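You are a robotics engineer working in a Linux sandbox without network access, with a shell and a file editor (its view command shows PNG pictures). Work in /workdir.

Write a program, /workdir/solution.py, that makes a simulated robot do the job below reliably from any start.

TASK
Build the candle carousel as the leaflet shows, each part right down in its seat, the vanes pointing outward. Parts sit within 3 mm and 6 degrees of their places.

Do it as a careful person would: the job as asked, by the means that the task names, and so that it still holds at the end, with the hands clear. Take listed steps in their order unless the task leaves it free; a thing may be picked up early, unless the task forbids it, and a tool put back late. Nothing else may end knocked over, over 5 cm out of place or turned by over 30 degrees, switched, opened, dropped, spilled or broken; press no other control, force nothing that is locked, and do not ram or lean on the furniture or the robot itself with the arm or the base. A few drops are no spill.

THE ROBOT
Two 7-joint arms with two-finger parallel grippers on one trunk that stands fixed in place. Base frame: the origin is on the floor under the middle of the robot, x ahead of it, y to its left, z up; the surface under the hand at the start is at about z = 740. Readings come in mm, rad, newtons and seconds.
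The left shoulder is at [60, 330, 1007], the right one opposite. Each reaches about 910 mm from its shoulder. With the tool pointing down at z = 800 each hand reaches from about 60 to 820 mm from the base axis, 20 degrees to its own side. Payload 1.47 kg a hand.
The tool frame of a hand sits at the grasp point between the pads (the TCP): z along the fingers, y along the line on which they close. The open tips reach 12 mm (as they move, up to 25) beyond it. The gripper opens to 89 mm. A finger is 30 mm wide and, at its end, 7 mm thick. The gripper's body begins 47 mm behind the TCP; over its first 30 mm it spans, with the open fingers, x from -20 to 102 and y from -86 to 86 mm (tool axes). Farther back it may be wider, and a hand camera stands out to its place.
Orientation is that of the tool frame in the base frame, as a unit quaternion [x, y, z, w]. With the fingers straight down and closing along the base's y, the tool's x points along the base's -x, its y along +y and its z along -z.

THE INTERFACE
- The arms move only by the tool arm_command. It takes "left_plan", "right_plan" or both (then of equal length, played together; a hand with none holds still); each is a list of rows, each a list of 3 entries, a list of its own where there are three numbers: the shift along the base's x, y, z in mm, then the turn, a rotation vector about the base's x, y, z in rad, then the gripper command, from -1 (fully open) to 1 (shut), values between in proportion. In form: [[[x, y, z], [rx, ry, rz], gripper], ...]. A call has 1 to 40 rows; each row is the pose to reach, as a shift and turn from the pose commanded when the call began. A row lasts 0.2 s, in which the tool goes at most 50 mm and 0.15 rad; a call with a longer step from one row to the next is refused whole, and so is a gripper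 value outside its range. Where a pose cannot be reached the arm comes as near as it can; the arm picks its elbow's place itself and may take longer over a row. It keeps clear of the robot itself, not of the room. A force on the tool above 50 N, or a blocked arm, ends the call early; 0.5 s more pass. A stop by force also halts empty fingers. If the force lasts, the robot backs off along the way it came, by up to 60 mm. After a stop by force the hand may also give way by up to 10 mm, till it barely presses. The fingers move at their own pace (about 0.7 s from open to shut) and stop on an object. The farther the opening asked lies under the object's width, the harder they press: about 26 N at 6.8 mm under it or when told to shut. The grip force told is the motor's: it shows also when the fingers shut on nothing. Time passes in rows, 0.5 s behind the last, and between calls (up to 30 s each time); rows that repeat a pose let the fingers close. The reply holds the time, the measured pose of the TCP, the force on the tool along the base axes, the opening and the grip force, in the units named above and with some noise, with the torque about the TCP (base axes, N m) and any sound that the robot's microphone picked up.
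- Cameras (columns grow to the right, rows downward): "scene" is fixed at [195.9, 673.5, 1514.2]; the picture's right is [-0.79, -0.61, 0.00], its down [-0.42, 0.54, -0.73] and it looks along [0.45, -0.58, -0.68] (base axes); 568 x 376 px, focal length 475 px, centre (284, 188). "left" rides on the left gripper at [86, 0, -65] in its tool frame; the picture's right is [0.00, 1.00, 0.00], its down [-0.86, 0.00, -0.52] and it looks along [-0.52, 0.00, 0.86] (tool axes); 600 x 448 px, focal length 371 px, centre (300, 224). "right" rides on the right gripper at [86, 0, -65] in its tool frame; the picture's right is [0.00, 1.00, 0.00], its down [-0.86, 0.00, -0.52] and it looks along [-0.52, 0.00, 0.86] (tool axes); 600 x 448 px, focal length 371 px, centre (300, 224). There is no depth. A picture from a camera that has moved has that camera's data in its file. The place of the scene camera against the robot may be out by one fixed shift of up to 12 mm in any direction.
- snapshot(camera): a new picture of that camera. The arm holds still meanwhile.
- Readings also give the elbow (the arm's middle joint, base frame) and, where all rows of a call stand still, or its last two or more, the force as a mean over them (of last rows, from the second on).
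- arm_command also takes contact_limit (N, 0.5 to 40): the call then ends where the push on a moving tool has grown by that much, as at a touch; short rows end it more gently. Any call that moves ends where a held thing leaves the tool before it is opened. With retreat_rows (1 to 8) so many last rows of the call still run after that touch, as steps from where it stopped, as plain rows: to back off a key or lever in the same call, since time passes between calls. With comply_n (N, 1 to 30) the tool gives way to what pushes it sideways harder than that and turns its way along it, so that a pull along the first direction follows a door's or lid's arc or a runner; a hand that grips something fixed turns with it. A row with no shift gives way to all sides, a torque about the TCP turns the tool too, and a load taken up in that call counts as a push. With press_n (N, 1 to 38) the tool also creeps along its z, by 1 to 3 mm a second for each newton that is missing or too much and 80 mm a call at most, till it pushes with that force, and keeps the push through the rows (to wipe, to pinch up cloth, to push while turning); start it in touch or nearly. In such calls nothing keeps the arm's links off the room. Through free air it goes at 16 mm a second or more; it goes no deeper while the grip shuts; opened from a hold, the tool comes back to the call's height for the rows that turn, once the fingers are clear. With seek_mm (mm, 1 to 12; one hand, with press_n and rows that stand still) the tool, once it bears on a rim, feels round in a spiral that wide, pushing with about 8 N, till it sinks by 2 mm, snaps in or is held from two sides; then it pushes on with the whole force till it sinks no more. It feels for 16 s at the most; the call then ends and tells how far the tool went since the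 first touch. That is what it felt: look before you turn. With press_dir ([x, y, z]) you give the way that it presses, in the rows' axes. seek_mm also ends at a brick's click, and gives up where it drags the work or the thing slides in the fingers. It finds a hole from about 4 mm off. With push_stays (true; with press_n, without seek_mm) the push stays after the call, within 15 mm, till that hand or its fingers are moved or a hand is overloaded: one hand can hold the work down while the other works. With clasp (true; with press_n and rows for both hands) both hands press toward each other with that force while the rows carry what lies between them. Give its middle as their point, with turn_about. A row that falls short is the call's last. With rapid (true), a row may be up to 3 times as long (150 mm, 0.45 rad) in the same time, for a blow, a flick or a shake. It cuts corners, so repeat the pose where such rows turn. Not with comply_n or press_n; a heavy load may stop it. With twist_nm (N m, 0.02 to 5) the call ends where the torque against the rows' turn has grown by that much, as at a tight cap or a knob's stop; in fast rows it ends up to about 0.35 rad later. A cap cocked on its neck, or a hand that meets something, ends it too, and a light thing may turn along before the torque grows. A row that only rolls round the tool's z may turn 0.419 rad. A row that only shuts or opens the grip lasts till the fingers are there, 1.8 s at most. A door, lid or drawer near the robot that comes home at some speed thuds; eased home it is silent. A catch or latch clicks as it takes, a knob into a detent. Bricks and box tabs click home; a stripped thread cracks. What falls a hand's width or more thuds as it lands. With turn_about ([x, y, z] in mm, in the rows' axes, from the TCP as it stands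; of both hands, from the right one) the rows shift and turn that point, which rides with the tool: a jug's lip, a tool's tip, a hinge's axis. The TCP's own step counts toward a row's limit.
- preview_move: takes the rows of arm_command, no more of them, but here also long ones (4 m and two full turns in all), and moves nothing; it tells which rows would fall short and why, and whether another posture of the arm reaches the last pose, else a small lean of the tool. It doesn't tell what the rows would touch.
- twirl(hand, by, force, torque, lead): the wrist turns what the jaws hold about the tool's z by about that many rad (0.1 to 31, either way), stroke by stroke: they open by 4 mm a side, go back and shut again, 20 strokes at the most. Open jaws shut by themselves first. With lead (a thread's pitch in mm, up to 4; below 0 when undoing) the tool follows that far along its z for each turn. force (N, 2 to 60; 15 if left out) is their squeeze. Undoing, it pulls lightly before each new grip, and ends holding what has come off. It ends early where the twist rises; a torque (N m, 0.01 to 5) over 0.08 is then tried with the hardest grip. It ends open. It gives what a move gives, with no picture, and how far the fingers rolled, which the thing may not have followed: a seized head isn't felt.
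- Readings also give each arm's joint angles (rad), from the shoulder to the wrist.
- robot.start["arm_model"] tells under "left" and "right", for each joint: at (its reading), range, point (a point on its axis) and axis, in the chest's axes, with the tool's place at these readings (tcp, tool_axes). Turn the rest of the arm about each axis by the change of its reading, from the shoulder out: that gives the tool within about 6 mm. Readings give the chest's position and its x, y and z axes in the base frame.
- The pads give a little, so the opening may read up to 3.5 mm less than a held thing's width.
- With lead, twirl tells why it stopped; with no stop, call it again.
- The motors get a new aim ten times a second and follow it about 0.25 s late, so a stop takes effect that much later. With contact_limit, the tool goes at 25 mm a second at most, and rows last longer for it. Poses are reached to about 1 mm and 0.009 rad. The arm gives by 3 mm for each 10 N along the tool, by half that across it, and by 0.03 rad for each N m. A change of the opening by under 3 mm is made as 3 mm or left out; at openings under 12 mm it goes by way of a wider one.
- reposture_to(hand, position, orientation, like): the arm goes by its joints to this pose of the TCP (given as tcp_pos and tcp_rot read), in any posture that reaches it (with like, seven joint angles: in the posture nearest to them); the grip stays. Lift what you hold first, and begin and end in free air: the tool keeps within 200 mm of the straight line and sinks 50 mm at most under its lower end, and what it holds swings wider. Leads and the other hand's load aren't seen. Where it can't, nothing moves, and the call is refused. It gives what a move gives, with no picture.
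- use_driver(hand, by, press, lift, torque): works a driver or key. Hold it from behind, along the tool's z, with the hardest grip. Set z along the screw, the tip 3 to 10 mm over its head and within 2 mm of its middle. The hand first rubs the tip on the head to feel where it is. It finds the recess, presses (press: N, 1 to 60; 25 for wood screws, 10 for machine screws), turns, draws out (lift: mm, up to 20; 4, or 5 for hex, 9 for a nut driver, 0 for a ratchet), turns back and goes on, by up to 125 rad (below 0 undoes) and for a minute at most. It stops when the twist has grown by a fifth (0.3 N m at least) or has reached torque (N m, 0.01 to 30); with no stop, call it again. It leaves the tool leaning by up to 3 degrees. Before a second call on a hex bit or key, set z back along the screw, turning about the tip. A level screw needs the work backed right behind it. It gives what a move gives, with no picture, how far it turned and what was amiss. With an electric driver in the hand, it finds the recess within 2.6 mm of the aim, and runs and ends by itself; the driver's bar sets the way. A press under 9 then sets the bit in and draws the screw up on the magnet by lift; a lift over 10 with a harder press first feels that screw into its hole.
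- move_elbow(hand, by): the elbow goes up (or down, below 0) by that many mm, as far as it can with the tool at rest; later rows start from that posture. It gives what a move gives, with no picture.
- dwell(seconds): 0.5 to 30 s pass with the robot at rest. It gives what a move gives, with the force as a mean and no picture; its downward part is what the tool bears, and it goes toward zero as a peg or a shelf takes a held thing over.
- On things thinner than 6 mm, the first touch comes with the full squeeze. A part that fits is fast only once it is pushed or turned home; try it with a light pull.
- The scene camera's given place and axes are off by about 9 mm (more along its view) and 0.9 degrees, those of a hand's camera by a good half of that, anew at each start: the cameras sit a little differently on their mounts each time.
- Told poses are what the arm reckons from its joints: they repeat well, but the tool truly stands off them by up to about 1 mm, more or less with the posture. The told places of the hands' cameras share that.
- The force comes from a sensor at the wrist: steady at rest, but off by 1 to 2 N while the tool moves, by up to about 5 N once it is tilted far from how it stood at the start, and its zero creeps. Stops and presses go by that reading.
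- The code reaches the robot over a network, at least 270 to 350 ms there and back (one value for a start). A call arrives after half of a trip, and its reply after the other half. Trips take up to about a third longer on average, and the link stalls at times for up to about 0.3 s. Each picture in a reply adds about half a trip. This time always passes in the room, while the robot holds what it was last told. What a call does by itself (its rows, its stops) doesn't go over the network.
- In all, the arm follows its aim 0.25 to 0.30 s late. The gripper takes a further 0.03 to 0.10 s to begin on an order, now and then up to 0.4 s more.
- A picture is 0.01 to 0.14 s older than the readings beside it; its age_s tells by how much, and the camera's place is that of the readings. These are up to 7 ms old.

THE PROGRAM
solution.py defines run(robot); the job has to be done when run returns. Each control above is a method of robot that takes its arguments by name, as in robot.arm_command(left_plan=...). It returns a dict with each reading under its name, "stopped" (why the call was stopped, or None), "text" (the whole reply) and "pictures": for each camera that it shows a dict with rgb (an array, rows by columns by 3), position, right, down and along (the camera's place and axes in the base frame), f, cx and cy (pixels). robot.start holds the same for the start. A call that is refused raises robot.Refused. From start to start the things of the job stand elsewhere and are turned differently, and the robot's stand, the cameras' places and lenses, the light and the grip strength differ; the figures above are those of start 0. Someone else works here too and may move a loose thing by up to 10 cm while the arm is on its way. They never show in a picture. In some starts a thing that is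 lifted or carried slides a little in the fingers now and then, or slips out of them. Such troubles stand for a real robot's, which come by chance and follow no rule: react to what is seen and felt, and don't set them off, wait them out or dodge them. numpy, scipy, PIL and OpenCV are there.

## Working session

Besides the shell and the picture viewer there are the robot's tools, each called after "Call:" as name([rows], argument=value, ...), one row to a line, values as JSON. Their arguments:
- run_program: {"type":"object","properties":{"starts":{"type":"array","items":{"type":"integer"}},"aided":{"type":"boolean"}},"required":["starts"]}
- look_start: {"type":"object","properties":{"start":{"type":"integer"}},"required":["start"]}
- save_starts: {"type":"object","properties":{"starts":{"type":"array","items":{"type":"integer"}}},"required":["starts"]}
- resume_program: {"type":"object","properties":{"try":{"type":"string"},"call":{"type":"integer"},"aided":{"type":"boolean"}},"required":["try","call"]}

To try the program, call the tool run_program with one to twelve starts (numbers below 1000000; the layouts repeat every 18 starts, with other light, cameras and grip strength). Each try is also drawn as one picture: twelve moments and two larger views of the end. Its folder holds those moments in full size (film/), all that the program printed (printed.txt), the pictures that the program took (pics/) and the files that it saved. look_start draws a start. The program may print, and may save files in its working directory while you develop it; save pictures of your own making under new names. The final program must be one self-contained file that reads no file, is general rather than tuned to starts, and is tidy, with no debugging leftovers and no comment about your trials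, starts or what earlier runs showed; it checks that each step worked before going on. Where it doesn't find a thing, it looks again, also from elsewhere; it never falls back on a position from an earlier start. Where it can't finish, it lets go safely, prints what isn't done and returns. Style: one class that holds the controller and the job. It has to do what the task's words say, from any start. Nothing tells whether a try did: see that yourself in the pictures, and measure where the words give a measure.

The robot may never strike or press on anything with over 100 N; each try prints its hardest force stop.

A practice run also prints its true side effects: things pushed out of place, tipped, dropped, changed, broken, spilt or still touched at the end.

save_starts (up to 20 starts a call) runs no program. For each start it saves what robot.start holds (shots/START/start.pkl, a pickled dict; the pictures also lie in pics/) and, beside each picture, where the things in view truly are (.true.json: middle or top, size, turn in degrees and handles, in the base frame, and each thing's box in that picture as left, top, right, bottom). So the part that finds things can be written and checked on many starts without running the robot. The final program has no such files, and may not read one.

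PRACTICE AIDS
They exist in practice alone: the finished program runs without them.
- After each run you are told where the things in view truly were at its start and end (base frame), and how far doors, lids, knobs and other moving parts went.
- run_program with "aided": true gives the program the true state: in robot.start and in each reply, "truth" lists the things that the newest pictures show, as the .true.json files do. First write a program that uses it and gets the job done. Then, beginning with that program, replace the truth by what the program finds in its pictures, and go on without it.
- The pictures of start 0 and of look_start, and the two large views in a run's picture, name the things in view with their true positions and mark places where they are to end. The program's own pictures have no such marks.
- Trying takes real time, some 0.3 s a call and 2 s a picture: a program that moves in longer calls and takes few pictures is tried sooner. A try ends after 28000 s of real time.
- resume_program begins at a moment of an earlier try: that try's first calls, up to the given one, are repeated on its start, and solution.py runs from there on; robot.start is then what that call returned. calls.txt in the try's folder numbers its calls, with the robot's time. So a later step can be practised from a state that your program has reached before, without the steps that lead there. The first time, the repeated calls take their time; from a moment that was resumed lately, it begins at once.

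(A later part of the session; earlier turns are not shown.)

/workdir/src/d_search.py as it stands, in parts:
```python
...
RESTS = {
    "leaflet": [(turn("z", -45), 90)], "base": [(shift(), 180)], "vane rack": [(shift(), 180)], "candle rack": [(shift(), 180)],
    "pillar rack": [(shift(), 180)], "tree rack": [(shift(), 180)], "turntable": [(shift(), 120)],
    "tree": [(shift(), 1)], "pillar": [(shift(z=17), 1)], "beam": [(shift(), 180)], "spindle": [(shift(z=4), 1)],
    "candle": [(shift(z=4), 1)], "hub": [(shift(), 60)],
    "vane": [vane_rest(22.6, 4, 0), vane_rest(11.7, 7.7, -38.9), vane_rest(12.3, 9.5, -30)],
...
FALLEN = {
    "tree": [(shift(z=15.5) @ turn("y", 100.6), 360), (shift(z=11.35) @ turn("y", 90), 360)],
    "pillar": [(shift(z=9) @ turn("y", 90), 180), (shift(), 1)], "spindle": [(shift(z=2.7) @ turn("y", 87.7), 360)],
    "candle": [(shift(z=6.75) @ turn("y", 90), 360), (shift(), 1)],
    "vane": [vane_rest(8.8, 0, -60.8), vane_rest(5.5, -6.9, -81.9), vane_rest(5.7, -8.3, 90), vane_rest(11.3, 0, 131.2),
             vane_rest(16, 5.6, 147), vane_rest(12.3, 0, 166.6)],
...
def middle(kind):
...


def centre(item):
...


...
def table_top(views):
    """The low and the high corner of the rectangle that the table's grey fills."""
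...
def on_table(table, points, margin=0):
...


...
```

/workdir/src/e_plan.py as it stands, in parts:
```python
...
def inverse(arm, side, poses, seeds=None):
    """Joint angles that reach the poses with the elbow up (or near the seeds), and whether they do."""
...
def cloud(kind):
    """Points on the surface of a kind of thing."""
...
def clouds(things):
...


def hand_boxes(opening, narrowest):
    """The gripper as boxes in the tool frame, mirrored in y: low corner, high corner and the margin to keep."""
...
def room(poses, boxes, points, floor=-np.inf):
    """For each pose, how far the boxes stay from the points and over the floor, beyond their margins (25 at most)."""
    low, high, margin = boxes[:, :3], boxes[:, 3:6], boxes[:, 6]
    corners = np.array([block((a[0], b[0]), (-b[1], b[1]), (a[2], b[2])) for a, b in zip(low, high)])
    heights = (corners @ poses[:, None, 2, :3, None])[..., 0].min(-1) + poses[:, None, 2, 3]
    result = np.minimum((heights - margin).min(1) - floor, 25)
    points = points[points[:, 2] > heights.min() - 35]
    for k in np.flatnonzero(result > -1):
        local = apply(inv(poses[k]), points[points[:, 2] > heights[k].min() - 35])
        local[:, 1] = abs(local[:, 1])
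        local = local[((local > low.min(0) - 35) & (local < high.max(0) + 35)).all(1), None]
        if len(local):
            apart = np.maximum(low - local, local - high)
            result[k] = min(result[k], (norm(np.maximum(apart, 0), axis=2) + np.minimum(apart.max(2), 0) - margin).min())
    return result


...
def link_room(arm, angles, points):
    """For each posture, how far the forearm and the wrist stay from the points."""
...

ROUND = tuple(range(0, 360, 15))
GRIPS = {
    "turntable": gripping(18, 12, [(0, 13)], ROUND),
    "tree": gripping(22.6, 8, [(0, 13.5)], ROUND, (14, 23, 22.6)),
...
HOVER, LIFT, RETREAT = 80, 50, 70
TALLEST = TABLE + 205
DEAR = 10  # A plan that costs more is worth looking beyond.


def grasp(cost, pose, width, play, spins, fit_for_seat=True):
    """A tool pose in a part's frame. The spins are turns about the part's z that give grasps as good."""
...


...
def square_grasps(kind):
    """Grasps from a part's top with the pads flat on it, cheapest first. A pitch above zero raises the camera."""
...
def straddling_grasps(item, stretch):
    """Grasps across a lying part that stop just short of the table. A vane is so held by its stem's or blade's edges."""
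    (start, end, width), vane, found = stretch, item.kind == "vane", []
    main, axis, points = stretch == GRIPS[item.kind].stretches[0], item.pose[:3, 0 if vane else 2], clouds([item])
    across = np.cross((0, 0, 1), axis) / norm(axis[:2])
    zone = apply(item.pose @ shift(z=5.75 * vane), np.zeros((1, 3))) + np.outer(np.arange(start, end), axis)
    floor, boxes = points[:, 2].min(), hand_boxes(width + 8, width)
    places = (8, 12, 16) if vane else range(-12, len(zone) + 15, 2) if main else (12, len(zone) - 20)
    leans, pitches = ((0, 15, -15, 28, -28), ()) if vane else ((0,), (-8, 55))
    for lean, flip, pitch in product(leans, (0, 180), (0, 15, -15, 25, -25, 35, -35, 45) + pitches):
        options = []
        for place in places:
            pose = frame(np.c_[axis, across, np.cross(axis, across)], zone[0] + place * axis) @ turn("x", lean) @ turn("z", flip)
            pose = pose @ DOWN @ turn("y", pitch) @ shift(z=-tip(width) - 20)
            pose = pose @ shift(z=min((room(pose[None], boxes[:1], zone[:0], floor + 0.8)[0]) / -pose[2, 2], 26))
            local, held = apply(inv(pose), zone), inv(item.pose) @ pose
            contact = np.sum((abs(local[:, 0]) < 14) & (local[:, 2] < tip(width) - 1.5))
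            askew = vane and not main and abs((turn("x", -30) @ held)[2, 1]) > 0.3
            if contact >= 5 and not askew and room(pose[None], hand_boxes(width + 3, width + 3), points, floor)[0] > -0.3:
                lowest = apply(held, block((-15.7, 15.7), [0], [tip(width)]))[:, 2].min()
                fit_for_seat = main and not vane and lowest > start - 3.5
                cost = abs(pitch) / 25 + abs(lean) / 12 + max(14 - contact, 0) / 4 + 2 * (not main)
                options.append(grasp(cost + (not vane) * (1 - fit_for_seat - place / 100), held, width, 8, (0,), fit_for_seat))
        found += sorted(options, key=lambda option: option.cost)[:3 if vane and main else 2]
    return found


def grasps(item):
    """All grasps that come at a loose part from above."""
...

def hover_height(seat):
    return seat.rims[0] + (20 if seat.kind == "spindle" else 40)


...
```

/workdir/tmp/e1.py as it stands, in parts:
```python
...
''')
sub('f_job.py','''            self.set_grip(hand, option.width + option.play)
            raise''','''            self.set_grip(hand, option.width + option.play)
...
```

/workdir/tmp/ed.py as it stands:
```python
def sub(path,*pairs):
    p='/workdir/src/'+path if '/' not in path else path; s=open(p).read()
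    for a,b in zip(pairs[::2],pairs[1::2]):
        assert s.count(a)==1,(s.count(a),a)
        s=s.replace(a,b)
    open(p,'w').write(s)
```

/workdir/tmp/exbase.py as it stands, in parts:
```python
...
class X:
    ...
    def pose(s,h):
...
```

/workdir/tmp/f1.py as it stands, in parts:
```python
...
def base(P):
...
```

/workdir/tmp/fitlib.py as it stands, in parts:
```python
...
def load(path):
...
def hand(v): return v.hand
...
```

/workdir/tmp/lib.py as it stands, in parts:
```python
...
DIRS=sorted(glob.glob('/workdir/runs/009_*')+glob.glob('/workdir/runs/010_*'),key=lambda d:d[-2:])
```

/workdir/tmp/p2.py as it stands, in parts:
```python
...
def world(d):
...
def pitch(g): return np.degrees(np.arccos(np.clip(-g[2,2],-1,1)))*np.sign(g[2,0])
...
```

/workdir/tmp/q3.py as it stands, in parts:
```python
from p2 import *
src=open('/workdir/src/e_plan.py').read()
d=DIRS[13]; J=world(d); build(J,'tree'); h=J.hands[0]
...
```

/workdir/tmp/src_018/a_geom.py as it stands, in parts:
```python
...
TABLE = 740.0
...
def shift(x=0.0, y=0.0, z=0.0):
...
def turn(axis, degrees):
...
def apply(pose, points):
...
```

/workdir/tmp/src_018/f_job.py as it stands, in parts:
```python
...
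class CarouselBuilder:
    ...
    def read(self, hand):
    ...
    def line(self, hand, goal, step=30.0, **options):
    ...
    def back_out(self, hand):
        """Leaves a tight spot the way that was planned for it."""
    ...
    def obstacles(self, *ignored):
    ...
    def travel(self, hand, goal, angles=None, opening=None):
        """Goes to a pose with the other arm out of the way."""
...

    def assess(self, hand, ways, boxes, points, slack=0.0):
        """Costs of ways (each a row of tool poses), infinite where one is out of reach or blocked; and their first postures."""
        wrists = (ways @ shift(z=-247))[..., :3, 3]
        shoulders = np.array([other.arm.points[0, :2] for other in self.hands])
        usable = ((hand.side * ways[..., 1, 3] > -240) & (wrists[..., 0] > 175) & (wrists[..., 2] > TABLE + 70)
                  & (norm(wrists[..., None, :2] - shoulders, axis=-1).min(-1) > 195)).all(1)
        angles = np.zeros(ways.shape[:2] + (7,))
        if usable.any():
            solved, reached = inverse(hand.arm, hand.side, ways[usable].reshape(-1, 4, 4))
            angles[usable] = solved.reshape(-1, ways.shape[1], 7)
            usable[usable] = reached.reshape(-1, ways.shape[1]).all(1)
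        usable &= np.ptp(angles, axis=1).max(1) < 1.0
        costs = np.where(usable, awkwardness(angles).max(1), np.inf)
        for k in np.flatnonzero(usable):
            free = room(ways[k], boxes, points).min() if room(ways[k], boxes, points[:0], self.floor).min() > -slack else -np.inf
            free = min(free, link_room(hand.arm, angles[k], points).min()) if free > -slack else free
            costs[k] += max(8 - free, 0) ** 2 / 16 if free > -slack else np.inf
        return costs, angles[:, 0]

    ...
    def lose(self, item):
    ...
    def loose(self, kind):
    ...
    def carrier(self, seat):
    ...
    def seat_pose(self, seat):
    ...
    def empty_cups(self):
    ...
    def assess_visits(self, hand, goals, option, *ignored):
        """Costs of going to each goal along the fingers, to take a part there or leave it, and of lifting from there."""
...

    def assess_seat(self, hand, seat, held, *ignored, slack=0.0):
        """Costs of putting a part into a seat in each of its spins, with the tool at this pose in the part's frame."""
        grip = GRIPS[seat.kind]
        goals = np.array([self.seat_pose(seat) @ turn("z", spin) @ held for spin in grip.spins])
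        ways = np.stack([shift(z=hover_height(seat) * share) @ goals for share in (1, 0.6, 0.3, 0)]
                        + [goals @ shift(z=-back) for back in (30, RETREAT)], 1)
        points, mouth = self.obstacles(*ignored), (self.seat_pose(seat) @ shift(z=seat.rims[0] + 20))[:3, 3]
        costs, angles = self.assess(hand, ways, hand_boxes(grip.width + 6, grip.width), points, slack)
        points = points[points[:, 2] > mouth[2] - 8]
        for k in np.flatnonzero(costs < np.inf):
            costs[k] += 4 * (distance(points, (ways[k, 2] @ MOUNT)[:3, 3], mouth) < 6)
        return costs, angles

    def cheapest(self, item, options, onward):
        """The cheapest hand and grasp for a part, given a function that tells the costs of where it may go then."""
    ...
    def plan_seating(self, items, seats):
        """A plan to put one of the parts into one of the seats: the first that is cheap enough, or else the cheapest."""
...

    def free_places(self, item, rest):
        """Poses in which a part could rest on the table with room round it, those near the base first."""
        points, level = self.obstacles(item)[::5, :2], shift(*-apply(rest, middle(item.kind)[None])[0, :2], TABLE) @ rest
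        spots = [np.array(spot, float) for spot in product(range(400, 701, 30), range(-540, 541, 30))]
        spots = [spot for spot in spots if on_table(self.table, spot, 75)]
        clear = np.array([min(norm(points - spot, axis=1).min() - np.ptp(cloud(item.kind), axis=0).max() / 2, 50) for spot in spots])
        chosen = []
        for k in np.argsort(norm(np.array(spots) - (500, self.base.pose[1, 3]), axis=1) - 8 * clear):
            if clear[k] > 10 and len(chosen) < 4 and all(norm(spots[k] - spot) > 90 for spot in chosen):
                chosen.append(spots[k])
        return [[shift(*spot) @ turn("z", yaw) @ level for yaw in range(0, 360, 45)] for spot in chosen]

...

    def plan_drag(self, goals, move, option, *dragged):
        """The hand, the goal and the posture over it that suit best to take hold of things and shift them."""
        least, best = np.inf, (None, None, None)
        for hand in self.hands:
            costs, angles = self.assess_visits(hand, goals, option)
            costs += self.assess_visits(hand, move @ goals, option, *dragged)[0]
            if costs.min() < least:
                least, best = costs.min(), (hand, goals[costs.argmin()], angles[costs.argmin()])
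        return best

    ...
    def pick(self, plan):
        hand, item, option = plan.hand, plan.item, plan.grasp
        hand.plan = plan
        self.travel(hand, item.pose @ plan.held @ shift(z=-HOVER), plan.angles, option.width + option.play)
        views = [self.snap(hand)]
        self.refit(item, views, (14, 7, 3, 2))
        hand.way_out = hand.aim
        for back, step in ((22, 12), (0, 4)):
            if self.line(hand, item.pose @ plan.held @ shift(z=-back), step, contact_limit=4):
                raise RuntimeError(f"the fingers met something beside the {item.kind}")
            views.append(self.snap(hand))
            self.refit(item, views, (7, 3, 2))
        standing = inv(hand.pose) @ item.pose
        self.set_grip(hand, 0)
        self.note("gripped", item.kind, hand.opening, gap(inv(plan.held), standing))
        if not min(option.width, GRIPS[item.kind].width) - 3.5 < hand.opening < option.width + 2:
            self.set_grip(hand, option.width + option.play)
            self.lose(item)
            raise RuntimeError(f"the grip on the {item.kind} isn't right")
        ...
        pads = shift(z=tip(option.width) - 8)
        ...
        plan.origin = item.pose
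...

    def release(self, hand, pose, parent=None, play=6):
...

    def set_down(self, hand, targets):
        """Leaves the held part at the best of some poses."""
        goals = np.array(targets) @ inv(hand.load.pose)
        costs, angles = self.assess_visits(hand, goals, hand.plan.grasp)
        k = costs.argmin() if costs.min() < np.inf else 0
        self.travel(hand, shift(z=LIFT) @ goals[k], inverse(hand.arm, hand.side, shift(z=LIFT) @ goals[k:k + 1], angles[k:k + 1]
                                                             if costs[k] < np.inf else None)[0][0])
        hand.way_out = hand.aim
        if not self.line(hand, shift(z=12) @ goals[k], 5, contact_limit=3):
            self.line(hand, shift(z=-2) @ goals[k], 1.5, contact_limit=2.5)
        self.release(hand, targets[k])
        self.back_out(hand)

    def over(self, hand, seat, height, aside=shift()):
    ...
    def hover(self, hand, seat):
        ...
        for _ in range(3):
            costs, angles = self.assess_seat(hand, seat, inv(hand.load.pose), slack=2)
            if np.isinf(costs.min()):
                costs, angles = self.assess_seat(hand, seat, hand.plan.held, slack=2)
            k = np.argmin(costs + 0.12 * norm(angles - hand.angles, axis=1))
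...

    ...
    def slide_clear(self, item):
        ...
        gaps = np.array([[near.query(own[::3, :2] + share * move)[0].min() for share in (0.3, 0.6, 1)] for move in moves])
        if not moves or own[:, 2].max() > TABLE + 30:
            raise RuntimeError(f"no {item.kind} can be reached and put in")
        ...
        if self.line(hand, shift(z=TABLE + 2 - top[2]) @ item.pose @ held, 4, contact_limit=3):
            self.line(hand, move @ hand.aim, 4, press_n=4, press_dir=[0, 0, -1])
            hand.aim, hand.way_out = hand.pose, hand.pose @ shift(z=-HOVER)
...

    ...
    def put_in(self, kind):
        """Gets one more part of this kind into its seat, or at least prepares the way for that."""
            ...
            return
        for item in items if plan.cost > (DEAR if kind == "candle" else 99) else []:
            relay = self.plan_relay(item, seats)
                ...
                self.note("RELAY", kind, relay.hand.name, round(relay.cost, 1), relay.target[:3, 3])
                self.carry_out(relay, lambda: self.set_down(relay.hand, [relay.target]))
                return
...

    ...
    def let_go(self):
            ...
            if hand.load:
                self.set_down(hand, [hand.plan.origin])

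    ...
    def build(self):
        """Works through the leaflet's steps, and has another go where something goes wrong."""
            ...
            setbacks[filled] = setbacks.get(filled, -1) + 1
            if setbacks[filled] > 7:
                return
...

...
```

```bash
cd /workdir/tmp; python - <<'EOF'
from ed import sub
s=open('../src/f_job.py').read()
a=s.index('    def free_places'); b=s.index('    def plan_drag')
s=s[:a]+'''    def free_places(self, item, rest, height=0.0):
        """Poses of a part on the table with room round it, those near the base first. The rest tells how it leans."""
        points, own = self.obstacles(item)[::5, :2], apply(rest, cloud(item.kind))
        level = shift(*-apply(rest, middle(item.kind)[None])[0, :2], TABLE + height - own[:, 2].min()) @ rest
        spots = [np.array(spot, float) for spot in product(range(400, 701, 30), range(-540, 541, 30))]
        spots = [spot for spot in spots if on_table(self.table, spot, 75)]
        clear = np.array([min(norm(points - spot, axis=1).min() - np.ptp(cloud(item.kind), axis=0).max() / 2, 50) for spot in spots])
        chosen = []
        for k in np.argsort(norm(np.array(spots) - (500, self.base.pose[1, 3]), axis=1) - 8 * clear):
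            if clear[k] > 10 and len(chosen) < 4 and all(norm(spots[k] - spot) > 90 for spot in chosen):
                chosen.append(spots[k])
        return [np.array([shift(*spot) @ turn("z", yaw) @ level for yaw in range(0, 360, 45)]) for spot in chosen]

    def relay_places(self, item):
        """Where a part may be put to take it anew: rows of poses that differ in their heading."""
        as_it_lies = self.free_places(item, item.pose) if item.pose[2, 2] < 0.9 or item.kind not in RODS else []
        if overturned(item):
            # Let go flat, or with its blade's tip on the table, a vane settles the usual way up.
            usual = RESTS["vane"][-1][0]
            return self.free_places(item, usual, 5) + self.free_places(item, turn("y", 45) @ usual, 3)
        if item.kind == "tree":
            # A tree stands safely on an empty candle cup, with its peg inside.
            return [np.array([cup @ shift(z=2) @ turn("z", yaw) for yaw in ROUND]) for cup in self.empty_cups()] + as_it_lies
        return (self.free_places(item, shift()) if item.kind == "candle" else []) + as_it_lies

    def plan_relay(self, item, seats):
        """A plan to move a part that can't go straight into a seat to a place from which it can."""
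        options, start, tumbling = grasps(item), item.pose, overturned(item)
        for targets in self.relay_places(item):
            onward = [0] if tumbling else []
            for item.pose in [] if tumbling else targets[:1] if item.kind in RODS and targets[0, 2, 2] > 0.9 else targets:
                onward.append(self.plan_seating([item], seats[:1]).cost)
            item.pose = start

            def put_down(hand, option):
                costs, angles = self.assess_visits(hand, targets @ option.pose, option, item)
                return costs + onward, angles
            plan = self.cheapest(item, options, put_down) if min(onward) < 16 else None
            if plan and plan.cost < np.inf:
                plan.target, plan.tumbling = targets[plan.end] @ plan.grasp.pose @ inv(plan.held), tumbling
                return plan
        return None

'''+s[b:]
open('../src/f_job.py','w').write(s)
sub('e_plan.py','''def hover_height''','''def overturned(item):
    return item.kind == "vane" and item.pose[2, 2] < 0.6


def hover_height''',
'''ROUND = tuple(range(0, 360, 15))
''','''ROUND = tuple(range(0, 360, 15))
RODS = ("tree", "pillar", "spindle", "candle")
''')
sub('f_job.py','''    def set_down(self, hand, targets):
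        """Leaves the held part at the best of some poses."""
        goals = np.array(targets) @ inv(hand.load.pose)
        costs, angles = self.assess_visits(hand, goals, hand.plan.grasp)
        k = costs.argmin() if costs.min() < np.inf else 0
        self.travel(hand, shift(z=LIFT) @ goals[k], inverse(hand.arm, hand.side, shift(z=LIFT) @ goals[k:k + 1], angles[k:k + 1]
                                                             if costs[k] < np.inf else None)[0][0])
        hand.way_out = hand.aim
        if not self.line(hand, shift(z=12) @ goals[k], 5, contact_limit=3):
            self.line(hand, shift(z=-2) @ goals[k], 1.5, contact_limit=2.5)
        self.release(hand, targets[k])
        self.back_out(hand)
''','''    def set_down(self, hand, target, tumbling=False):
        """Leaves the held part at a pose. One that then tumbles has to be looked for."""
        item, goal = hand.load, target @ inv(hand.load.pose)
        self.travel(hand, shift(z=LIFT) @ goal)
        hand.way_out = hand.aim
        if not self.line(hand, shift(z=12) @ goal, 5, contact_limit=3):
            self.line(hand, shift(z=-2) @ goal, 1.5, contact_limit=2.5)
        self.release(hand, target, play=16 if tumbling else 6)
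        if tumbling:
            self.lose(item)
        self.back_out(hand)
''',
"self.set_down(relay.hand, [relay.target])","self.set_down(relay.hand, relay.target, relay.tumbling)",
"self.set_down(hand, [hand.plan.origin])","self.set_down(hand, hand.plan.origin)",
"self.line(hand, move @ hand.aim, 4, press_n=4, press_dir=[0, 0, -1])","self.line(hand, move @ hand.aim, 2, press_n=4, press_dir=[0, 0, -1])",
"if setbacks[filled] > 7:","if setbacks[filled] > 9:")
EOF
cat > p4.py <<'EOF'
"""planner on fallen parts: python p4.py kind trials idx.."""
from p2 import *
kind=sys.argv[1]
for a in sys.argv[3:]:
  for trial in range(int(sys.argv[2])):
    d=DIRS[int(a)]; J=world(d); J.table=table_top([v for v in load(d)[0] if v.tag=='survey']); build(J,kind); rng=np.random.default_rng(int(a)*7+trial); out=[]; t0=time.time()
    L=J.loose(kind); it=L[rng.integers(len(L))]; seats=[s for s in J.seats if s.kind==kind]
    for o in L:
        if o is not it: s=seats.pop(rng.integers(len(seats))); s.part=o; o.parent=J.carrier(s); o.pose=s.pose
    P=J.obstacles(it); home=centre(it)[:2]; home=home+rng.uniform(0,0.7)*(J.base.pose[:2,3]-home)
    R=FALLEN[kind][:1] if kind!='vane' else FALLEN[kind]+RESTS[kind][1:]*2
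    rest=R[rng.integers(len(R))][0]; roll=np.degrees(np.arctan2(rest[2,1],rest[2,2]))
    for _ in range(200):
        rest=shift(*-apply(rest,middle(kind)[None])[0,:2],0)@rest
        it.pose=shift(*home+rng.normal(0,50,2),TABLE)@turn('z',rng.uniform(0,360))@rest
        gp=KDTree(P[P[:,2]<790,:2]).query(clouds([it])[:,:2])[0].min()
        if gp>2.5 and on_table(J.table,clouds([it])).all(): break
    start=centre(it)[:2].round()
    def carry(plan,put):
        item=plan.item
        if hasattr(plan,'target'):
            out.append('%s-%s w%.0f %.0f>%.0f%s:%.0f'%('TUMBLE' if plan.tumbling else 'RELAY',plan.hand.name[0],plan.grasp.width,abs(pitch(item.pose@plan.held)),abs(pitch(plan.target@plan.held)),plan.target[:2,3].round(),plan.cost)); item.pose=plan.target
            if plan.tumbling:
                u=RESTS['vane'][1][0]; item.pose=shift(*item.pose[:2,3],TABLE)@turn('z',np.degrees(np.arctan2(item.pose[1,0],item.pose[0,0])))@u
            return
        out.append(f"{item.kind[:2]}-{plan.hand.name[0]}{pitch(item.pose@plan.held):.0f}/{pitch(plan.held):.0f}:{plan.cost:.0f}")
        item.parent=J.carrier(plan.seat); item.pose=plan.seat.pose; plan.seat.part=item
    class Drag(Exception): pass
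    def note(*w):
        if w[0]=='DRAG': out.append('DRAG'); J.base.pose=shift(*w[3])@J.base.pose; J.drawn_in=True; raise Drag()
        if w[0]=='SLIDE': out.append('SLIDE'); it.pose=shift(*w[3])@it.pose; raise Drag()
    J.carry_out=carry; J.note=note
    for _ in range(4):
        if it.parent: break
        try: J.put_in(kind)
        except Drag: pass
        except RuntimeError as e: out.append('FAIL'); break
    print(kind,int(d[-2:])%18,start,'roll %.0f gap %.0f base %.0f'%(roll,gp,norm(start-J.base.pose[:2,3])),'%.0fs'%(time.time()-t0),*out,flush=True)
EOF
export OMP_NUM_THREADS=1; (timeout 3000 python p4.py vane 2 0 2 4 6 8 10 12 > o1.txt 2>&1 &  timeout 3000 python p4.py vane 2 1 3 5 7 9 11 13 > o2.txt 2>&1; wait); cat o1.txt o2.txt
```

```text
vane 0 [ 658. -316.] roll -82 gap 39 base 233 39s TUMBLE-r w15 17>44[506. -59.]:5 RELAY-r w15 8>8[428. -94.]:7 va-r-39/8:7
vane 0 [598.  23.] roll 90 gap 5 base 127 13s FAIL
vane 2 [ 482. -160.] roll 131 gap 16 base 176 11s SLIDE SLIDE SLIDE SLIDE
vane 2 [ 473. -149.] roll 147 gap 6 base 165 46s SLIDE SLIDE SLIDE SLIDE
vane 4 [ 463. -183.] roll -82 gap 24 base 267 3s TUMBLE-r w15 32>52[354. 209.]:4 va-l39/-8:5
vane 4 [ 335. -174.] roll 167 gap 5 base 331 26s SLIDE FAIL
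vane 6 [ 714. -206.] roll 90 gap 21 base 255 6s FAIL
vane 6 [ 551. -164.] roll 147 gap 5 base 168 35s SLIDE SLIDE SLIDE SLIDE
vane 8 [529. -49.] roll -61 gap 9 base 151 3s TUMBLE-l w15 15>18[414. 299.]:3 va-l39/-8:4
vane 8 [ 749. -170.] roll 90 gap 67 base 335 5s FAIL
vane 10 [ 702. -168.] roll -39 gap 11 base 141 31s RELAY-r w15 29>29[453. 148.]:14 va-l-41/-25:8
vane 10 [ 715. -224.] roll -39 gap 32 base 198 25s RELAY-r w15 8>8[535. 108.]:7 va-l56/35:6
vane 15 [ 514. -141.] roll 131 gap 22 base 175 14s SLIDE SLIDE SLIDE SLIDE
vane 15 [ 655. -203.] roll -61 gap 16 base 197 4s TUMBLE-r w15 15>18[431.  14.]:3 va-r56/35:9
vane 1 [ 525. -330.] roll -61 gap 5 base 269 42s TUMBLE-r w15 0>32[492. 124.]:1 RELAY-l w15 8>8[428.  56.]:6 va-r39/-8:6
vane 1 [ 509. -256.] roll -39 gap 12 base 206 24s RELAY-r w15 17>17[427.  57.]:8 va-r39/-8:5
vane 3 [ 597. -274.] roll 90 gap 11 base 241 6s FAIL
vane 3 [ 735. -182.] roll -61 gap 26 base 192 3s TUMBLE-r w15 15>18[489. 196.]:2 va-l39/16:7
vane 5 [ 550. -157.] roll -61 gap 16 base 162 8s TUMBLE-l w15 21>45[524. 178.]:6 va-r-42/-8:13
vane 5 [ 557. -299.] roll -30 gap 29 base 304 1s va-r-35/-8:10
vane 7 [ 514. -144.] roll -30 gap 8 base 214 27s RELAY-r w15 10>10[463.  57.]:4 va-l35/8:3
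vane 7 [ 744. -140.] roll -39 gap 15 base 207 26s RELAY-r w37 7>7[455.  51.]:8 va-l39/-8:5
vane 9 [ 673. -140.] roll 90 gap 28 base 259 8s TUMBLE-r w15 33>85[661. -49.]:9 va-r-41/-25:7
vane 9 [ 394. -215.] roll 167 gap 23 base 215 63s SLIDE SLIDE SLIDE SLIDE
vane 13 [ 522. -229.] roll -30 gap 11 base 237 3s va-r31/-0:9
vane 13 [ 778. -155.] roll -61 gap 7 base 168 3s TUMBLE-r w15 21>52[384. -31.]:4 va-r-39/-16:5
vane 16 [ 720. -165.] roll 167 gap 14 base 191 34s SLIDE SLIDE SLIDE SLIDE
vane 16 [ 738. -145.] roll -39 gap 32 base 180 27s RELAY-r w15 16>16[456. 181.]:9 va-l45/16:6
```

```bash
cd /workdir/tmp; cat > p8.py <<'EOF'
from p2 import *
d=DIRS[4]; J=world(d); J.table=table_top([v for v in load(d)[0] if v.tag=='survey']); build(J,'vane')
L=J.loose('vane'); it=L[0]; J.things=[t for t in J.things if not any(t is o for o in L[1:])]
usual=RESTS['vane'][-1][0]
for rest,_ in FALLEN['vane'][1:]:
    roll=np.degrees(np.arctan2(rest[2,1],rest[2,2]))
    it.pose=shift(450,250,TABLE)@rest; G=grasps(it); print('roll %.0f'%roll,len(G),sum(g.width>20 for g in G),'top %.0f'%(clouds([it])[:,2].max()-TABLE))
    for tilt,dr in ((0,0),(0,25),(30,0),(45,0),(58,0),(58,25),(58,-25),(68,0)):
        T=J.free_places(it,turn('y',tilt)@usual@turn('x',dr),4)[0]; n=[]
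        for g in G:
            goals=T@g.pose
            if room(goals[:1],hand_boxes(g.width+8,g.width),np.zeros((0,3)),TABLE)[0]>0 and (goals[0]@shift(z=-247))[2,3]>TABLE+70:
                n.append((g.width,round(g.cost,1),round(abs(pitch(goals[0]))),sum((J.assess_visits(h,goals,g,it)[0]<99).sum() for h in J.hands)))
        print('   ',tilt,dr,len(n),sum(x[3]>0 for x in n),sorted(n,key=lambda x:-x[3])[:4])
EOF
OMP_NUM_THREADS=1 timeout 550 python p8.py | sed 's/np.float64//g;s/np.int64//g'
```

```text
roll -82 36 0 top 33
    0 0 10 10 [(15, (3.4), 44, (7)), (15, (2.0), 52, (6)), (15, (3.4), 44, (6)), (15, (3.6), 44, (6))]
    0 25 0 0 []
    30 0 15 15 [(15, 0.6, 51, (7)), (15, (4.5), 73, (6)), (15, 0.6, 51, (5)), (15, (2.0), 46, (5))]
    45 0 11 11 [(15, (2.0), 48, (7)), (15, (3.4), 76, (6)), (15, (3.6), 76, (6)), (15, (4.1), 76, (6))]
    58 0 9 8 [(15, (2.0), 53, (6)), (15, 0.0, 76, (5)), (15, 0.6, 62, (5)), (15, 0.6, 62, (5))]
    58 25 4 4 [(15, 0.6, 71, (5)), (15, (2.0), 62, (5)), (15, (2.0), 62, (5)), (15, 0.0, 85, (3))]
    58 -25 11 11 [(15, 0.0, 70, (7)), (15, 0.6, 55, (7)), (15, 0.6, 55, (7)), (15, (2.0), 46, (7))]
    68 0 4 4 [(15, 0.0, 82, (4)), (15, 0.6, 68, (4)), (15, (2.0), 58, (4)), (15, (2.0), 58, (4))]
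roll 90 31 0 top 36
    0 0 0 0 []
    0 25 0 0 []
    30 0 0 0 []
    45 0 1 1 [(15, (2.2), 85, (1))]
    58 0 2 2 [(15, (2.2), 77, (4)), (15, (0.6), 87, (3))]
    58 25 2 2 [(15, (2.2), 69, (7)), (15, (0.6), 78, (5))]
    58 -25 1 1 [(15, (2.2), 84, (3))]
    68 0 2 2 [(15, (0.6), 81, (4)), (15, (2.2), 72, (4))]
roll 131 4 0 top 22
    0 0 0 0 []
    0 25 0 0 []
    30 0 0 0 []
    45 0 0 0 []
    58 0 0 0 []
    58 25 0 0 []
    58 -25 0 0 []
    68 0 0 0 []
roll 147 26 16 top 28
    0 0 0 0 []
    0 25 0 0 []
    30 0 0 0 []
    45 0 0 0 []
    58 0 1 1 [(15, (4.2), 87, (3))]
    58 25 1 1 [(15, (4.2), 87, (3))]
    58 -25 1 1 [(15, (4.2), 83, (4))]
    68 0 4 4 [(15, (4.2), 77, (6)), (15, (2.8), 87, (5)), (37, (5.4), 67, (4)), (15, (2.8), 87, (3))]
roll 167 43 25 top 24
    0 0 0 0 []
    0 25 0 0 []
    30 0 0 0 []
    45 0 0 0 []
    58 0 3 3 [(15, (2.5), 87, (4)), (15, (3.2), 87, (4)), (15, (3.4), 77, (4))]
    58 25 3 3 [(15, (3.4), 77, (4)), (15, (2.5), 87, (3)), (15, (3.2), 87, (3))]
    58 -25 5 4 [(15, (3.4), 73, (5)), (37, (5.4), 73, (5)), (15, (2.5), 82, (4)), (15, (3.2), 82, (4))]
    68 0 6 6 [(15, (3.4), 67, (7)), (37, (5.4), 67, (5)), (15, (2.5), 77, (4)), (15, (3.2), 77, (4))]
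```

```bash
cd /workdir/tmp; python - <<'EOF'
from ed import sub
sub('f_job.py','turn("y", 45) @ usual, 3)','turn("y", 65) @ usual, 2)',
"if not moves or own[:, 2].max() > TABLE + 30:","if not moves or own[:, 2].max() > TABLE + 30 and item.pose[2, 2] > 0.9:",
"< hand.opening < option.width + 2:","< hand.opening < option.width + (2 if option.fit_for_seat else 6):")
sub('e_plan.py','''            if contact >= 5 and not askew and room(pose[None], hand_boxes(width + 3, width + 3), points, floor)[0] > -0.3:
''','''            snag = max(-0.3 - room(pose[None], hand_boxes(width + 3, width + 3), points, floor)[0], 0)
            if contact >= 5 and not askew and snag <= 2 * overturned(item):
''',"+ 2 * (not main)\n","+ 2 * (not main) + snag\n")
EOF
export OMP_NUM_THREADS=1; (timeout 560 python p4.py vane 2 2 4 6 8 > o1.txt 2>&1 &  timeout 560 python p4.py vane 2 0 12 3 9 13 > o2.txt 2>&1; wait); cat o1.txt o2.txt
```

```text
vane 2 [ 482. -160.] roll 131 gap 16 base 176 34s SLIDE SLIDE SLIDE SLIDE
vane 2 [ 473. -149.] roll 147 gap 6 base 165 18s TUMBLE-r w15 24>80[ 671. -105.]:6 va-r50/45:19
vane 4 [ 463. -183.] roll -82 gap 24 base 267 4s TUMBLE-r w15 32>52[354. 209.]:4 va-l39/-8:5
vane 4 [ 335. -174.] roll 167 gap 5 base 331 11s TUMBLE-r w15 35>70[391. 199.]:5 va-l50/25:9
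vane 6 [ 714. -206.] roll 90 gap 21 base 255 29s SLIDE SLIDE SLIDE SLIDE
vane 6 [ 551. -164.] roll 147 gap 5 base 168 13s TUMBLE-r w15 24>80[481. 199.]:6 va-l56/35:8
vane 8 [529. -49.] roll -61 gap 9 base 151 4s TUMBLE-l w15 15>18[414. 299.]:3 va-l39/-8:4
vane 8 [ 749. -170.] roll 90 gap 67 base 335 33s SLIDE SLIDE SLIDE SLIDE
vane 0 [ 658. -316.] roll -82 gap 39 base 233 41s TUMBLE-r w15 17>44[506. -59.]:5 RELAY-r w15 8>8[428. -94.]:7 va-r-39/8:7
vane 0 [598.  23.] roll 90 gap 5 base 127 33s SLIDE TUMBLE-l w15 43>64[449. -51.]:8 va-r39/-8:9
vane 15 [ 514. -141.] roll 131 gap 22 base 175 6s TUMBLE-r w15 15>90[431.  75.]:5 va-r42/8:10
vane 15 [ 655. -203.] roll -61 gap 16 base 197 5s TUMBLE-r w15 15>18[431.  14.]:3 va-r56/35:9
vane 3 [ 597. -274.] roll 90 gap 11 base 241 7s TUMBLE-r w15 43>64[571. 169.]:8 va-l56/35:8
vane 3 [ 735. -182.] roll -61 gap 26 base 192 3s TUMBLE-r w15 15>18[489. 196.]:2 va-l39/16:7
vane 9 [ 673. -140.] roll 90 gap 28 base 259 6s TUMBLE-r w15 23>83[ 621. -189.]:4 va-r-39/-16:6
vane 9 [ 394. -215.] roll 167 gap 23 base 215 12s TUMBLE-r w15 15>90[ 611. -165.]:4 va-r-39/-16:7
vane 16 [ 720. -165.] roll 167 gap 14 base 191 44s SLIDE SLIDE SLIDE SLIDE
vane 16 [ 738. -145.] roll -39 gap 32 base 180 32s RELAY-r w15 16>16[456. 181.]:9 va-l45/16:6
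```

```bash
cd /workdir/tmp; python - <<'EOF'
from ed import sub
sub('f_job.py','''            return self.free_places(item, usual, 5) + self.free_places(item, turn("y", 65) @ usual, 2)
''','''            turned = [poses[2:7] for poses in as_it_lies]
            return self.free_places(item, usual, 5) + self.free_places(item, turn("y", 65) @ usual, 2) + turned
''')
sub('/workdir/tmp/p4.py',"            if plan.tumbling:","            if plan.tumbling and abs(plan.target[2,2]-rest[2,2])>0.01:")
EOF
export OMP_NUM_THREADS=1; (timeout 570 python p4.py vane 1 2 6 13 > o1.txt 2>&1; timeout 300 python p4.py vane 2 8 >> o1.txt 2>&1) &  (for k in spindle pillar candle; do timeout 190 python p4.py $k 1 4 5 6; done > o2.txt 2>&1); wait; cat o1.txt o2.txt
```

```text
vane 2 [ 482. -160.] roll 131 gap 16 base 176 26s TUMBLE-r w15 15>15[ 667. -136.]:7 TUMBLE-r w15 0>0[624. -87.]:1 TUMBLE-r w15 0>0[673. -44.]:1 TUMBLE-l w15 15>90[389. 279.]:7
vane 6 [ 714. -206.] roll 90 gap 21 base 255 17s TUMBLE-r w15 7>7[525. 240.]:1 TUMBLE-l w15 23>83[491. 195.]:3 va-l39/-8:7
vane 16 [ 720. -165.] roll 167 gap 14 base 191 23s TUMBLE-r w15 0>0[497. 196.]:2 TUMBLE-l w15 15>90[481. 139.]:3 va-r-41/-25:8
vane 8 [529. -49.] roll -61 gap 9 base 151 8s TUMBLE-l w15 15>18[414. 299.]:3 va-l39/-8:4
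vane 8 [ 749. -170.] roll 90 gap 67 base 335 48s SLIDE SLIDE SLIDE SLIDE
spindle 4 [531. 282.] roll 0 gap 41 base 221 6s sp-l-2/-90:3
spindle 5 [654. 121.] roll 0 gap 32 base 153 4s sp-l-2/-90:3
spindle 6 [624. 135.] roll 0 gap 26 base 143 5s sp-l-2/-90:4
pillar 4 [612. 208.] roll 0 gap 4 base 152 45s RELAY-l w18 15>15[327. 217.]:5 pi-l0/90:1
pillar 5 [639. 144.] roll 0 gap 16 base 162 3s pi-r25/-65:9
pillar 6 [674. 121.] roll 0 gap 31 base 158 3s pi-l-0/-90:1
candle 4 [ 679. -120.] roll 0 gap 17 base 216 4s ca-r0/90:2
candle 5 [ 537. -146.] roll 0 gap 13 base 152 115s RELAY-r w14 15>15[457. 204.]:9 ca-l-35/55:5
```

```bash
cd /workdir/tmp; cat p1.py; export OMP_NUM_THREADS=1; (python p1.py 0 2 4 6 8 10 12 14 > p1a.txt 2>&1 &  python p1.py 1 3 5 7 9 11 13 > p1b.txt 2>&1; wait); cat p1a.txt p1b.txt | cut -c1-420
```

```text
from p2 import *
def snap_rest(t):
    if t.kind=='vane':
        e=Rotation.from_matrix(t.pose[:3,:3]).as_euler('ZYX',degrees=True)
        r=min((r for r,_ in RESTS['vane']),key=lambda r:abs(np.degrees(np.arctan2(r[2,1],r[2,2]))-e[2]))
        t.pose=shift(*t.pose[:2,3],TABLE)@turn('z',e[0])@r
for d in [DIRS[int(a)] for a in sys.argv[1:]]:
    J=world(d); out=[]; t0=time.time()
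    J.table=table_top(load(d)[0][:12])
    for t in J.things: snap_rest(t)
    def carry(plan,put):
        item=plan.item
        if hasattr(plan,'target'): out.append('RELAY%s:%.0f'%(plan.target[:2,3].round(),plan.cost)); item.pose=plan.target; return
        out.append(f"{item.kind[:2]}-{plan.hand.name[0]}{pitch(plan.held):.0f}{'f' if item.kind=='vane' and plan.held[1,1]<0 else ''}:{plan.cost:.0f}")
        item.parent=J.carrier(plan.seat); item.pose=plan.seat.pose; plan.seat.part=item
    class Drag(Exception): pass
    def note(*w):
        if w[0]=='DRAG':
            out.append('DRAG%s:%.0f%s'%(w[1][0],w[2],w[3].round())); J.base.pose=shift(*w[3])@J.base.pose; J.drawn_in=True; raise Drag()
    J.carry_out=carry; J.note=note
    for _ in range(30):
        seat=next((s for s in J.seats if not s.part),None)
        if not seat: break
        if not J.loose(seat.kind): seat.part=thing('candle',shift()); out.append('none'); continue
        try: J.put_in(seat.kind)
        except Drag: pass
        except RuntimeError as e:
            out.append('FAIL'); item=J.loose(seat.kind)[0]; item.parent=J.carrier(seat); item.pose=seat.pose; seat.part=item
    print(int(d[-2:])%18,J.base.pose[:2,3].round(),'%.0fs'%(time.time()-t0),*out,flush=True)
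Still running in the background as job /tmp/bash_jobs.1000/7e580c3b24ad (pid 3220).
```

```bash
cd /workdir/tmp; cat p1a.txt p1b.txt | cut -c1-420
```

```text
0 [624. -95.] 103s tu-l8:2 tr-r-0:2 tr-l16:3 tr-l-0:7 pi-l8:1 pi-l25:3 be-l25:6 sp-l25:4 DRAGl:0[-43. -11.] ca-r-0:4 ca-r-8:1 ca-r-8:2 ca-r-8:1 hu-l16:2 va-r-0f:7 va-r-8f:5 va-r8:6 va-r8:8 va-r25:6 va-r35f:16
2 [479.  16.] 46s tu-l-0:0 tr-l-0:1 tr-l-0:1 tr-l-0:1 pi-l-0:0 pi-l-0:0 be-l-0:0 sp-l-0:2 ca-r-8:1 ca-r-8:1 ca-r-8:1 ca-r-8:1 hu-l-0:0 va-l8:4 va-r8:4 va-r8:5 va-r8:4 va-r8:5 RELAY[710. -67.]:10 va-r8:6
4 [566.  64.] 111s tu-l-0:0 tr-l-0:1 tr-l16:4 tr-l-0:1 pi-l-0:0 pi-l-0:0 be-l-0:1 sp-l-0:2 ca-r-8:2 RELAY[400. 180.]:2 ca-l-8:1 ca-r-8:1 ca-r-8:1 hu-l-0:0 va-l8:4 va-r-8f:6 va-r8:5 va-r-16:5 va-l35f:14 RELAY[388. 255.]:5 va-l-8:4
6 [568.   3.] 41s tu-l-0:0 tr-l-0:1 tr-l16:4 tr-l-0:1 pi-l8:1 pi-l-0:1 be-l25:5 sp-l-0:3 ca-r-0:4 ca-r-8:2 ca-r-8:2 ca-r-8:2 hu-l-0:0 va-r8:4 va-r-0f:6 va-r8:6 va-r-0f:7 va-r-8f:6 RELAY[488. 256.]:6 va-l8:3
8 [552. 100.] 168s tu-l-0:0 tr-l-0:1 tr-l-0:3 tr-l16:7 pi-l-0:0 pi-l-0:0 be-l-0:0 sp-l-0:2 ca-r-8:3 ca-r50:24 ca-r-8:1 ca-r-8:1 hu-l-0:0 va-l8:3 va-r8:3 va-r8:6 va-r-16:7 va-r8:5 va-r8f:9
10 [617. -58.] 97s tu-r-0:0 tr-l8:2 tr-l-0:2 tr-l25:4 pi-l16:2 pi-l8:1 be-l8:2 sp-l16:3 ca-r-0:5 DRAGl:0[-38. -22.] ca-r-0:5 ca-r-8:1 none hu-l8:1 va-r-0:7 va-r8:6 va-r-25f:9 va-r-16:7 va-r8:5 RELAY[471. 162.]:8 va-l-16:7
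15 [627.  -8.] 81s tu-l-0:0 tr-l-0:1 tr-l-0:1 tr-l16:3 pi-l8:1 pi-l-0:0 be-l-0:0 sp-l8:3 ca-r-16:3 ca-r-16:3 ca-r-8:2 ca-r-8:2 hu-l8:1 va-r8f:7 va-r8:6 va-r8f:9 va-r8:5 va-r-8f:6 RELAY[401.  54.]:6 va-r-8:5
17 [533. -20.] 31s tu-l-0:0 tr-l-0:1 tr-l-0:1 tr-l8:3 pi-l-0:0 pi-l-0:0 be-l-0:0 sp-l-0:2 ca-r-8:1 ca-r-8:2 ca-r-8:1 ca-r-8:1 hu-l-0:0 va-r8:5 va-r-8f:5 va-r8:5 va-r-16:6 va-r-8:4 va-l35f:13
1 [599. -71.] 59s tu-l-0:0 tr-l8:2 tr-l-0:5 tr-l25:4 pi-l8:1 pi-l-0:0 be-l-0:1 sp-l16:3 ca-r-8:2 ca-r-0:3 ca-r-8:1 ca-r-8:1 hu-r-0:0 va-r-8f:5 va-r-8f:5 va-r-8f:6 va-r-8f:7 va-r8:8 RELAY[461. 136.]:6 va-l-16:6
3 [576. -55.] 135s tu-l-0:0 tr-l-0:2 tr-l25:8 tr-l25:5 pi-l8:1 pi-l-0:1 be-l-0:1 sp-l8:3 ca-r-0:3 DRAGl:0[-38. -22.] ca-r-8:2 ca-r-8:2 ca-r-8:2 hu-l16:2 va-r8:5 va-r-8f:5 va-r-8f:6 va-r-8:6 RELAY[490. 196.]:6 va-l-8:5 RELAY[492. 196.]:9 va-l-8:4
5 [555.   5.] 49s tu-l-0:0 tr-l-0:1 tr-l-0:1 tr-l35:8 pi-l8:1 pi-l-0:1 be-l-0:0 sp-l-0:3 ca-r-8:1 ca-r-0:3 ca-r-8:1 ca-r-8:1 hu-l16:2 va-r8:5 va-r8:5 va-r8:5 va-r8:6 va-r8:6 RELAY[448. 229.]:7 va-l8:3
7 [556.  79.] 344s tu-l16:2 tr-l-0:1 tr-l-0:1 DRAGl:0[-38.  22.] DRAGl:0[-38.  22.] FAIL pi-l-0:0 pi-l-0:0 be-l-0:0 sp-l-0:2 ca-r-8:2 ca-r-25:4 ca-r-8:2 ca-r-8:2 hu-l-0:0 va-l-0:5 va-l8:4 va-r8f:8 va-r8:5 va-r8:5 va-r-8:6
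9 [450.  -8.] 34s tu-l-0:0 tr-l-0:1 tr-l-0:1 tr-l-0:1 pi-l-0:0 pi-l-0:0 be-l-0:0 sp-l-0:2 ca-r-8:2 ca-r-8:1 ca-r-8:2 ca-r-8:1 hu-l-0:0 va-l8:3 va-r-8f:6 va-r-8f:6 va-r8:6 va-r8:5 va-r-16:6
13 [616. -36.] 179s tu-l8:1 tr-l8:2 tr-l8:3 tr-l25:5 pi-l16:2 pi-l-0:0 be-l25:4 sp-l16:4 DRAGr:0[-44.   0.] ca-r-0:3 RELAY[430.  60.]:3 ca-l-0:3 ca-r-8:1 ca-r-8:1 hu-l8:1 va-r-0f:7 va-r8:4 va-r8:6 va-r8f:8 va-r-8:6 va-r-25:10
16 [616.   5.] 202s tu-l-0:0 tr-l-0:1 tr-l8:2 tr-l12:16 pi-l-0:0 pi-l8:1 be-l8:1 sp-l16:3 DRAGl:0[-43. -11.] RELAY[490. 150.]:3 ca-l-0:3 ca-r-8:3 ca-r-8:2 ca-r-8:1 hu-l-0:0 va-r8f:7 va-r8:4 va-r8:6 va-r8f:8 va-l25:7 RELAY[476. 224.]:9 va-l-8:4
```

```bash
cd /workdir/tmp; python - <<'EOF'
from ed import sub
sub('f_job.py','''    def assess(self, hand, ways, boxes, points, slack=0.0):
''','''    def assess(self, hand, ways, boxes, points):
''','''            free = room(ways[k], boxes, points).min() if room(ways[k], boxes, points[:0], self.floor).min() > -slack else -np.inf
            free = min(free, link_room(hand.arm, angles[k], points).min()) if free > -slack else free
            costs[k] += max(8 - free, 0) ** 2 / 16 if free > -slack else np.inf
''','''            free = room(ways[k], boxes, points).min() if room(ways[k], boxes, points[:0], self.floor).min() > 0 else -np.inf
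            free = min(free, link_room(hand.arm, angles[k], points).min()) if free > -SQUEEZE else free
            costs[k] += max(8 - free, 0) ** 2 / 16 + RISKY * (free < 0) if free > -SQUEEZE else np.inf
''',"held, *ignored, slack=0.0)","held, *ignored)","grip.width), points, slack)","grip.width), points)",
"inv(hand.load.pose), slack=2)","inv(hand.load.pose))","hand.plan.held, slack=2)","hand.plan.held)",
'(DEAR if kind == "candle" else 99)','(DEAR if kind == "candle" else RISKY)')
sub('e_plan.py','''DEAR = 10  # A plan that costs more is worth looking beyond.
''','''DEAR = 10  # A plan that costs more is worth looking beyond.
SQUEEZE, RISKY = 2.5, 20  # How far the gripper's margins may be cut into, and what that costs.
''',"(points[points[:, 2] > heights.min() - 35]\n    for k in np.flatnonzero(result > -1):"[1:],"points[points[:, 2] > heights.min() - 35]\n    for k in np.flatnonzero(result > -1):")
EOF
cat > p9.py <<'EOF'
from p2 import *
d=DIRS[8]; J=world(d); J.table=table_top(load(d)[0][:12]); build(J,'candle')
S=sorted([s for s in J.seats if s.kind=='candle'],key=lambda s:-J.seat_pose(s)[0,3]); L=J.loose('candle')
it=L[0]; it.parent=J.base; it.pose=S[0].pose; S[0].part=it
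it=L[1]; start=it.pose; print(J.seat_pose(S[1])[:3,3],J.table)
for T in J.relay_places(it):
    it.pose=T[0]; p=J.plan_seating([it],S[1:2]); it.pose=start
    print(T[0][:3,3],p.cost,getattr(p,'hand',None) and p.hand.name,[J.assess_visits(h,T@square_grasps('candle')[0].pose,square_grasps('candle')[0],it)[0].min() for h in J.hands])
EOF
OMP_NUM_THREADS=1 python p9.py
```

```text
[608.15 163.76 764.5 ] [[ 346. -588.]
 [ 932.  752.]]
[580. 300. 740.] 1.40903328320126 left [np.float64(4.053587838413479e-05), np.float64(inf)]
[670. 270. 740.] 1.4414100471610367 left [np.float64(3.37945564404532e-05), np.float64(inf)]
[460. 390. 740.] 1.4768691307721427 left [np.float64(4.328729756361869e-05), np.float64(inf)]
[700. 360. 740.] 1.509884712640587 left [np.float64(2.4077244867360336e-05), np.float64(inf)]
```

```bash
cd /workdir/tmp; python - <<'EOF'
from ed import sub
sub('f_job.py','''        spots = [spot for spot in spots if on_table(self.table, spot, 75)]
''','''        spots = np.array([spot for spot in spots if on_table(self.table, spot, 75)])
''','''        for k in np.argsort(norm(np.array(spots) - (500, self.base.pose[1, 3]), axis=1) - 8 * clear):
            if clear[k] > 10 and len(chosen) < 4 and all(norm(spots[k] - spot) > 90 for spot in chosen):
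''','''        for k in np.argsort(norm(spots - (480, 0), axis=1) + 150 * (abs(spots[:, 1]) > 230) - 6 * clear):
            if clear[k] > 10 and len(chosen) < 5 and all(norm(spots[k] - spot) > 90 for spot in chosen):
''',"with room round it, those near the base first.","with room round it, those that both hands reach first.")
EOF
export OMP_NUM_THREADS=1; python p9.py;  (python p1.py 0 2 4 6 8 10 12 14 > p1a.txt 2>&1 &  python p1.py 1 3 5 7 9 11 13 > p1b.txt 2>&1; wait)
```

```text
[608.15 163.76 764.5 ] [[ 346. -588.]
 [ 932.  752.]]
[430.   0. 740.] 1.3976662410905072 left [np.float64(4.889381988667028e-05), np.float64(4.970567200755983e-05)]
[700.   0. 740.] 1.6448858240118145 left [np.float64(inf), np.float64(inf)]
[700. 210. 740.] 1.5391372529489513 left [np.float64(2.5745245736980154e-05), np.float64(inf)]
[580. 300. 740.] 1.40903328320126 left [np.float64(4.053587838413479e-05), np.float64(inf)]
[670. 330. 740.] 1.4390755864884908 left [np.float64(3.1973107535127355e-05), np.float64(inf)]
Still running in the background as job /tmp/bash_jobs.1000/b350a84df114 (pid 3538).
```

```bash
cd /workdir/tmp; python - <<'EOF'
import re
for l in open('p1a.txt').read().split('\n')+open('p1b.txt').read().split('\n'):
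    if not l: continue
    w=re.sub(r'\[[^\]]*\]',lambda m:m.group(0).replace(' ','_'),l).split()
    print(w[0],w[2],*[x for x in w[3:] if not re.match(r'..-.*:\d$',x)])
EOF
```

```text
0 113s DRAGl:0[-43._-11.] va-r35f:16
2 49s RELAY[710._-67.]:10
4 112s RELAY[400._180.]:2 va-l35f:14 RELAY[388._255.]:5
6 46s RELAY[488._256.]:6
8 83s RELAY[430.___0.]:2
10 95s DRAGl:0[-38._-22.] none RELAY[471._162.]:8
15 65s RELAY[401.__54.]:6
17 33s va-l35f:13
1 64s RELAY[461._136.]:6
3 141s DRAGl:0[-38._-22.] RELAY[490._196.]:6 RELAY[492._196.]:9
5 49s RELAY[448._229.]:7
7 63s tr-l8:29 va-r16f:10 va-r-16:10
9 24s
13 165s DRAGr:0[-44.___0.] RELAY[430.__30.]:3 va-r-25:10
16 201s tr-l12:16 DRAGl:0[-43._-11.] RELAY[490._150.]:3 RELAY[476._224.]:9
```

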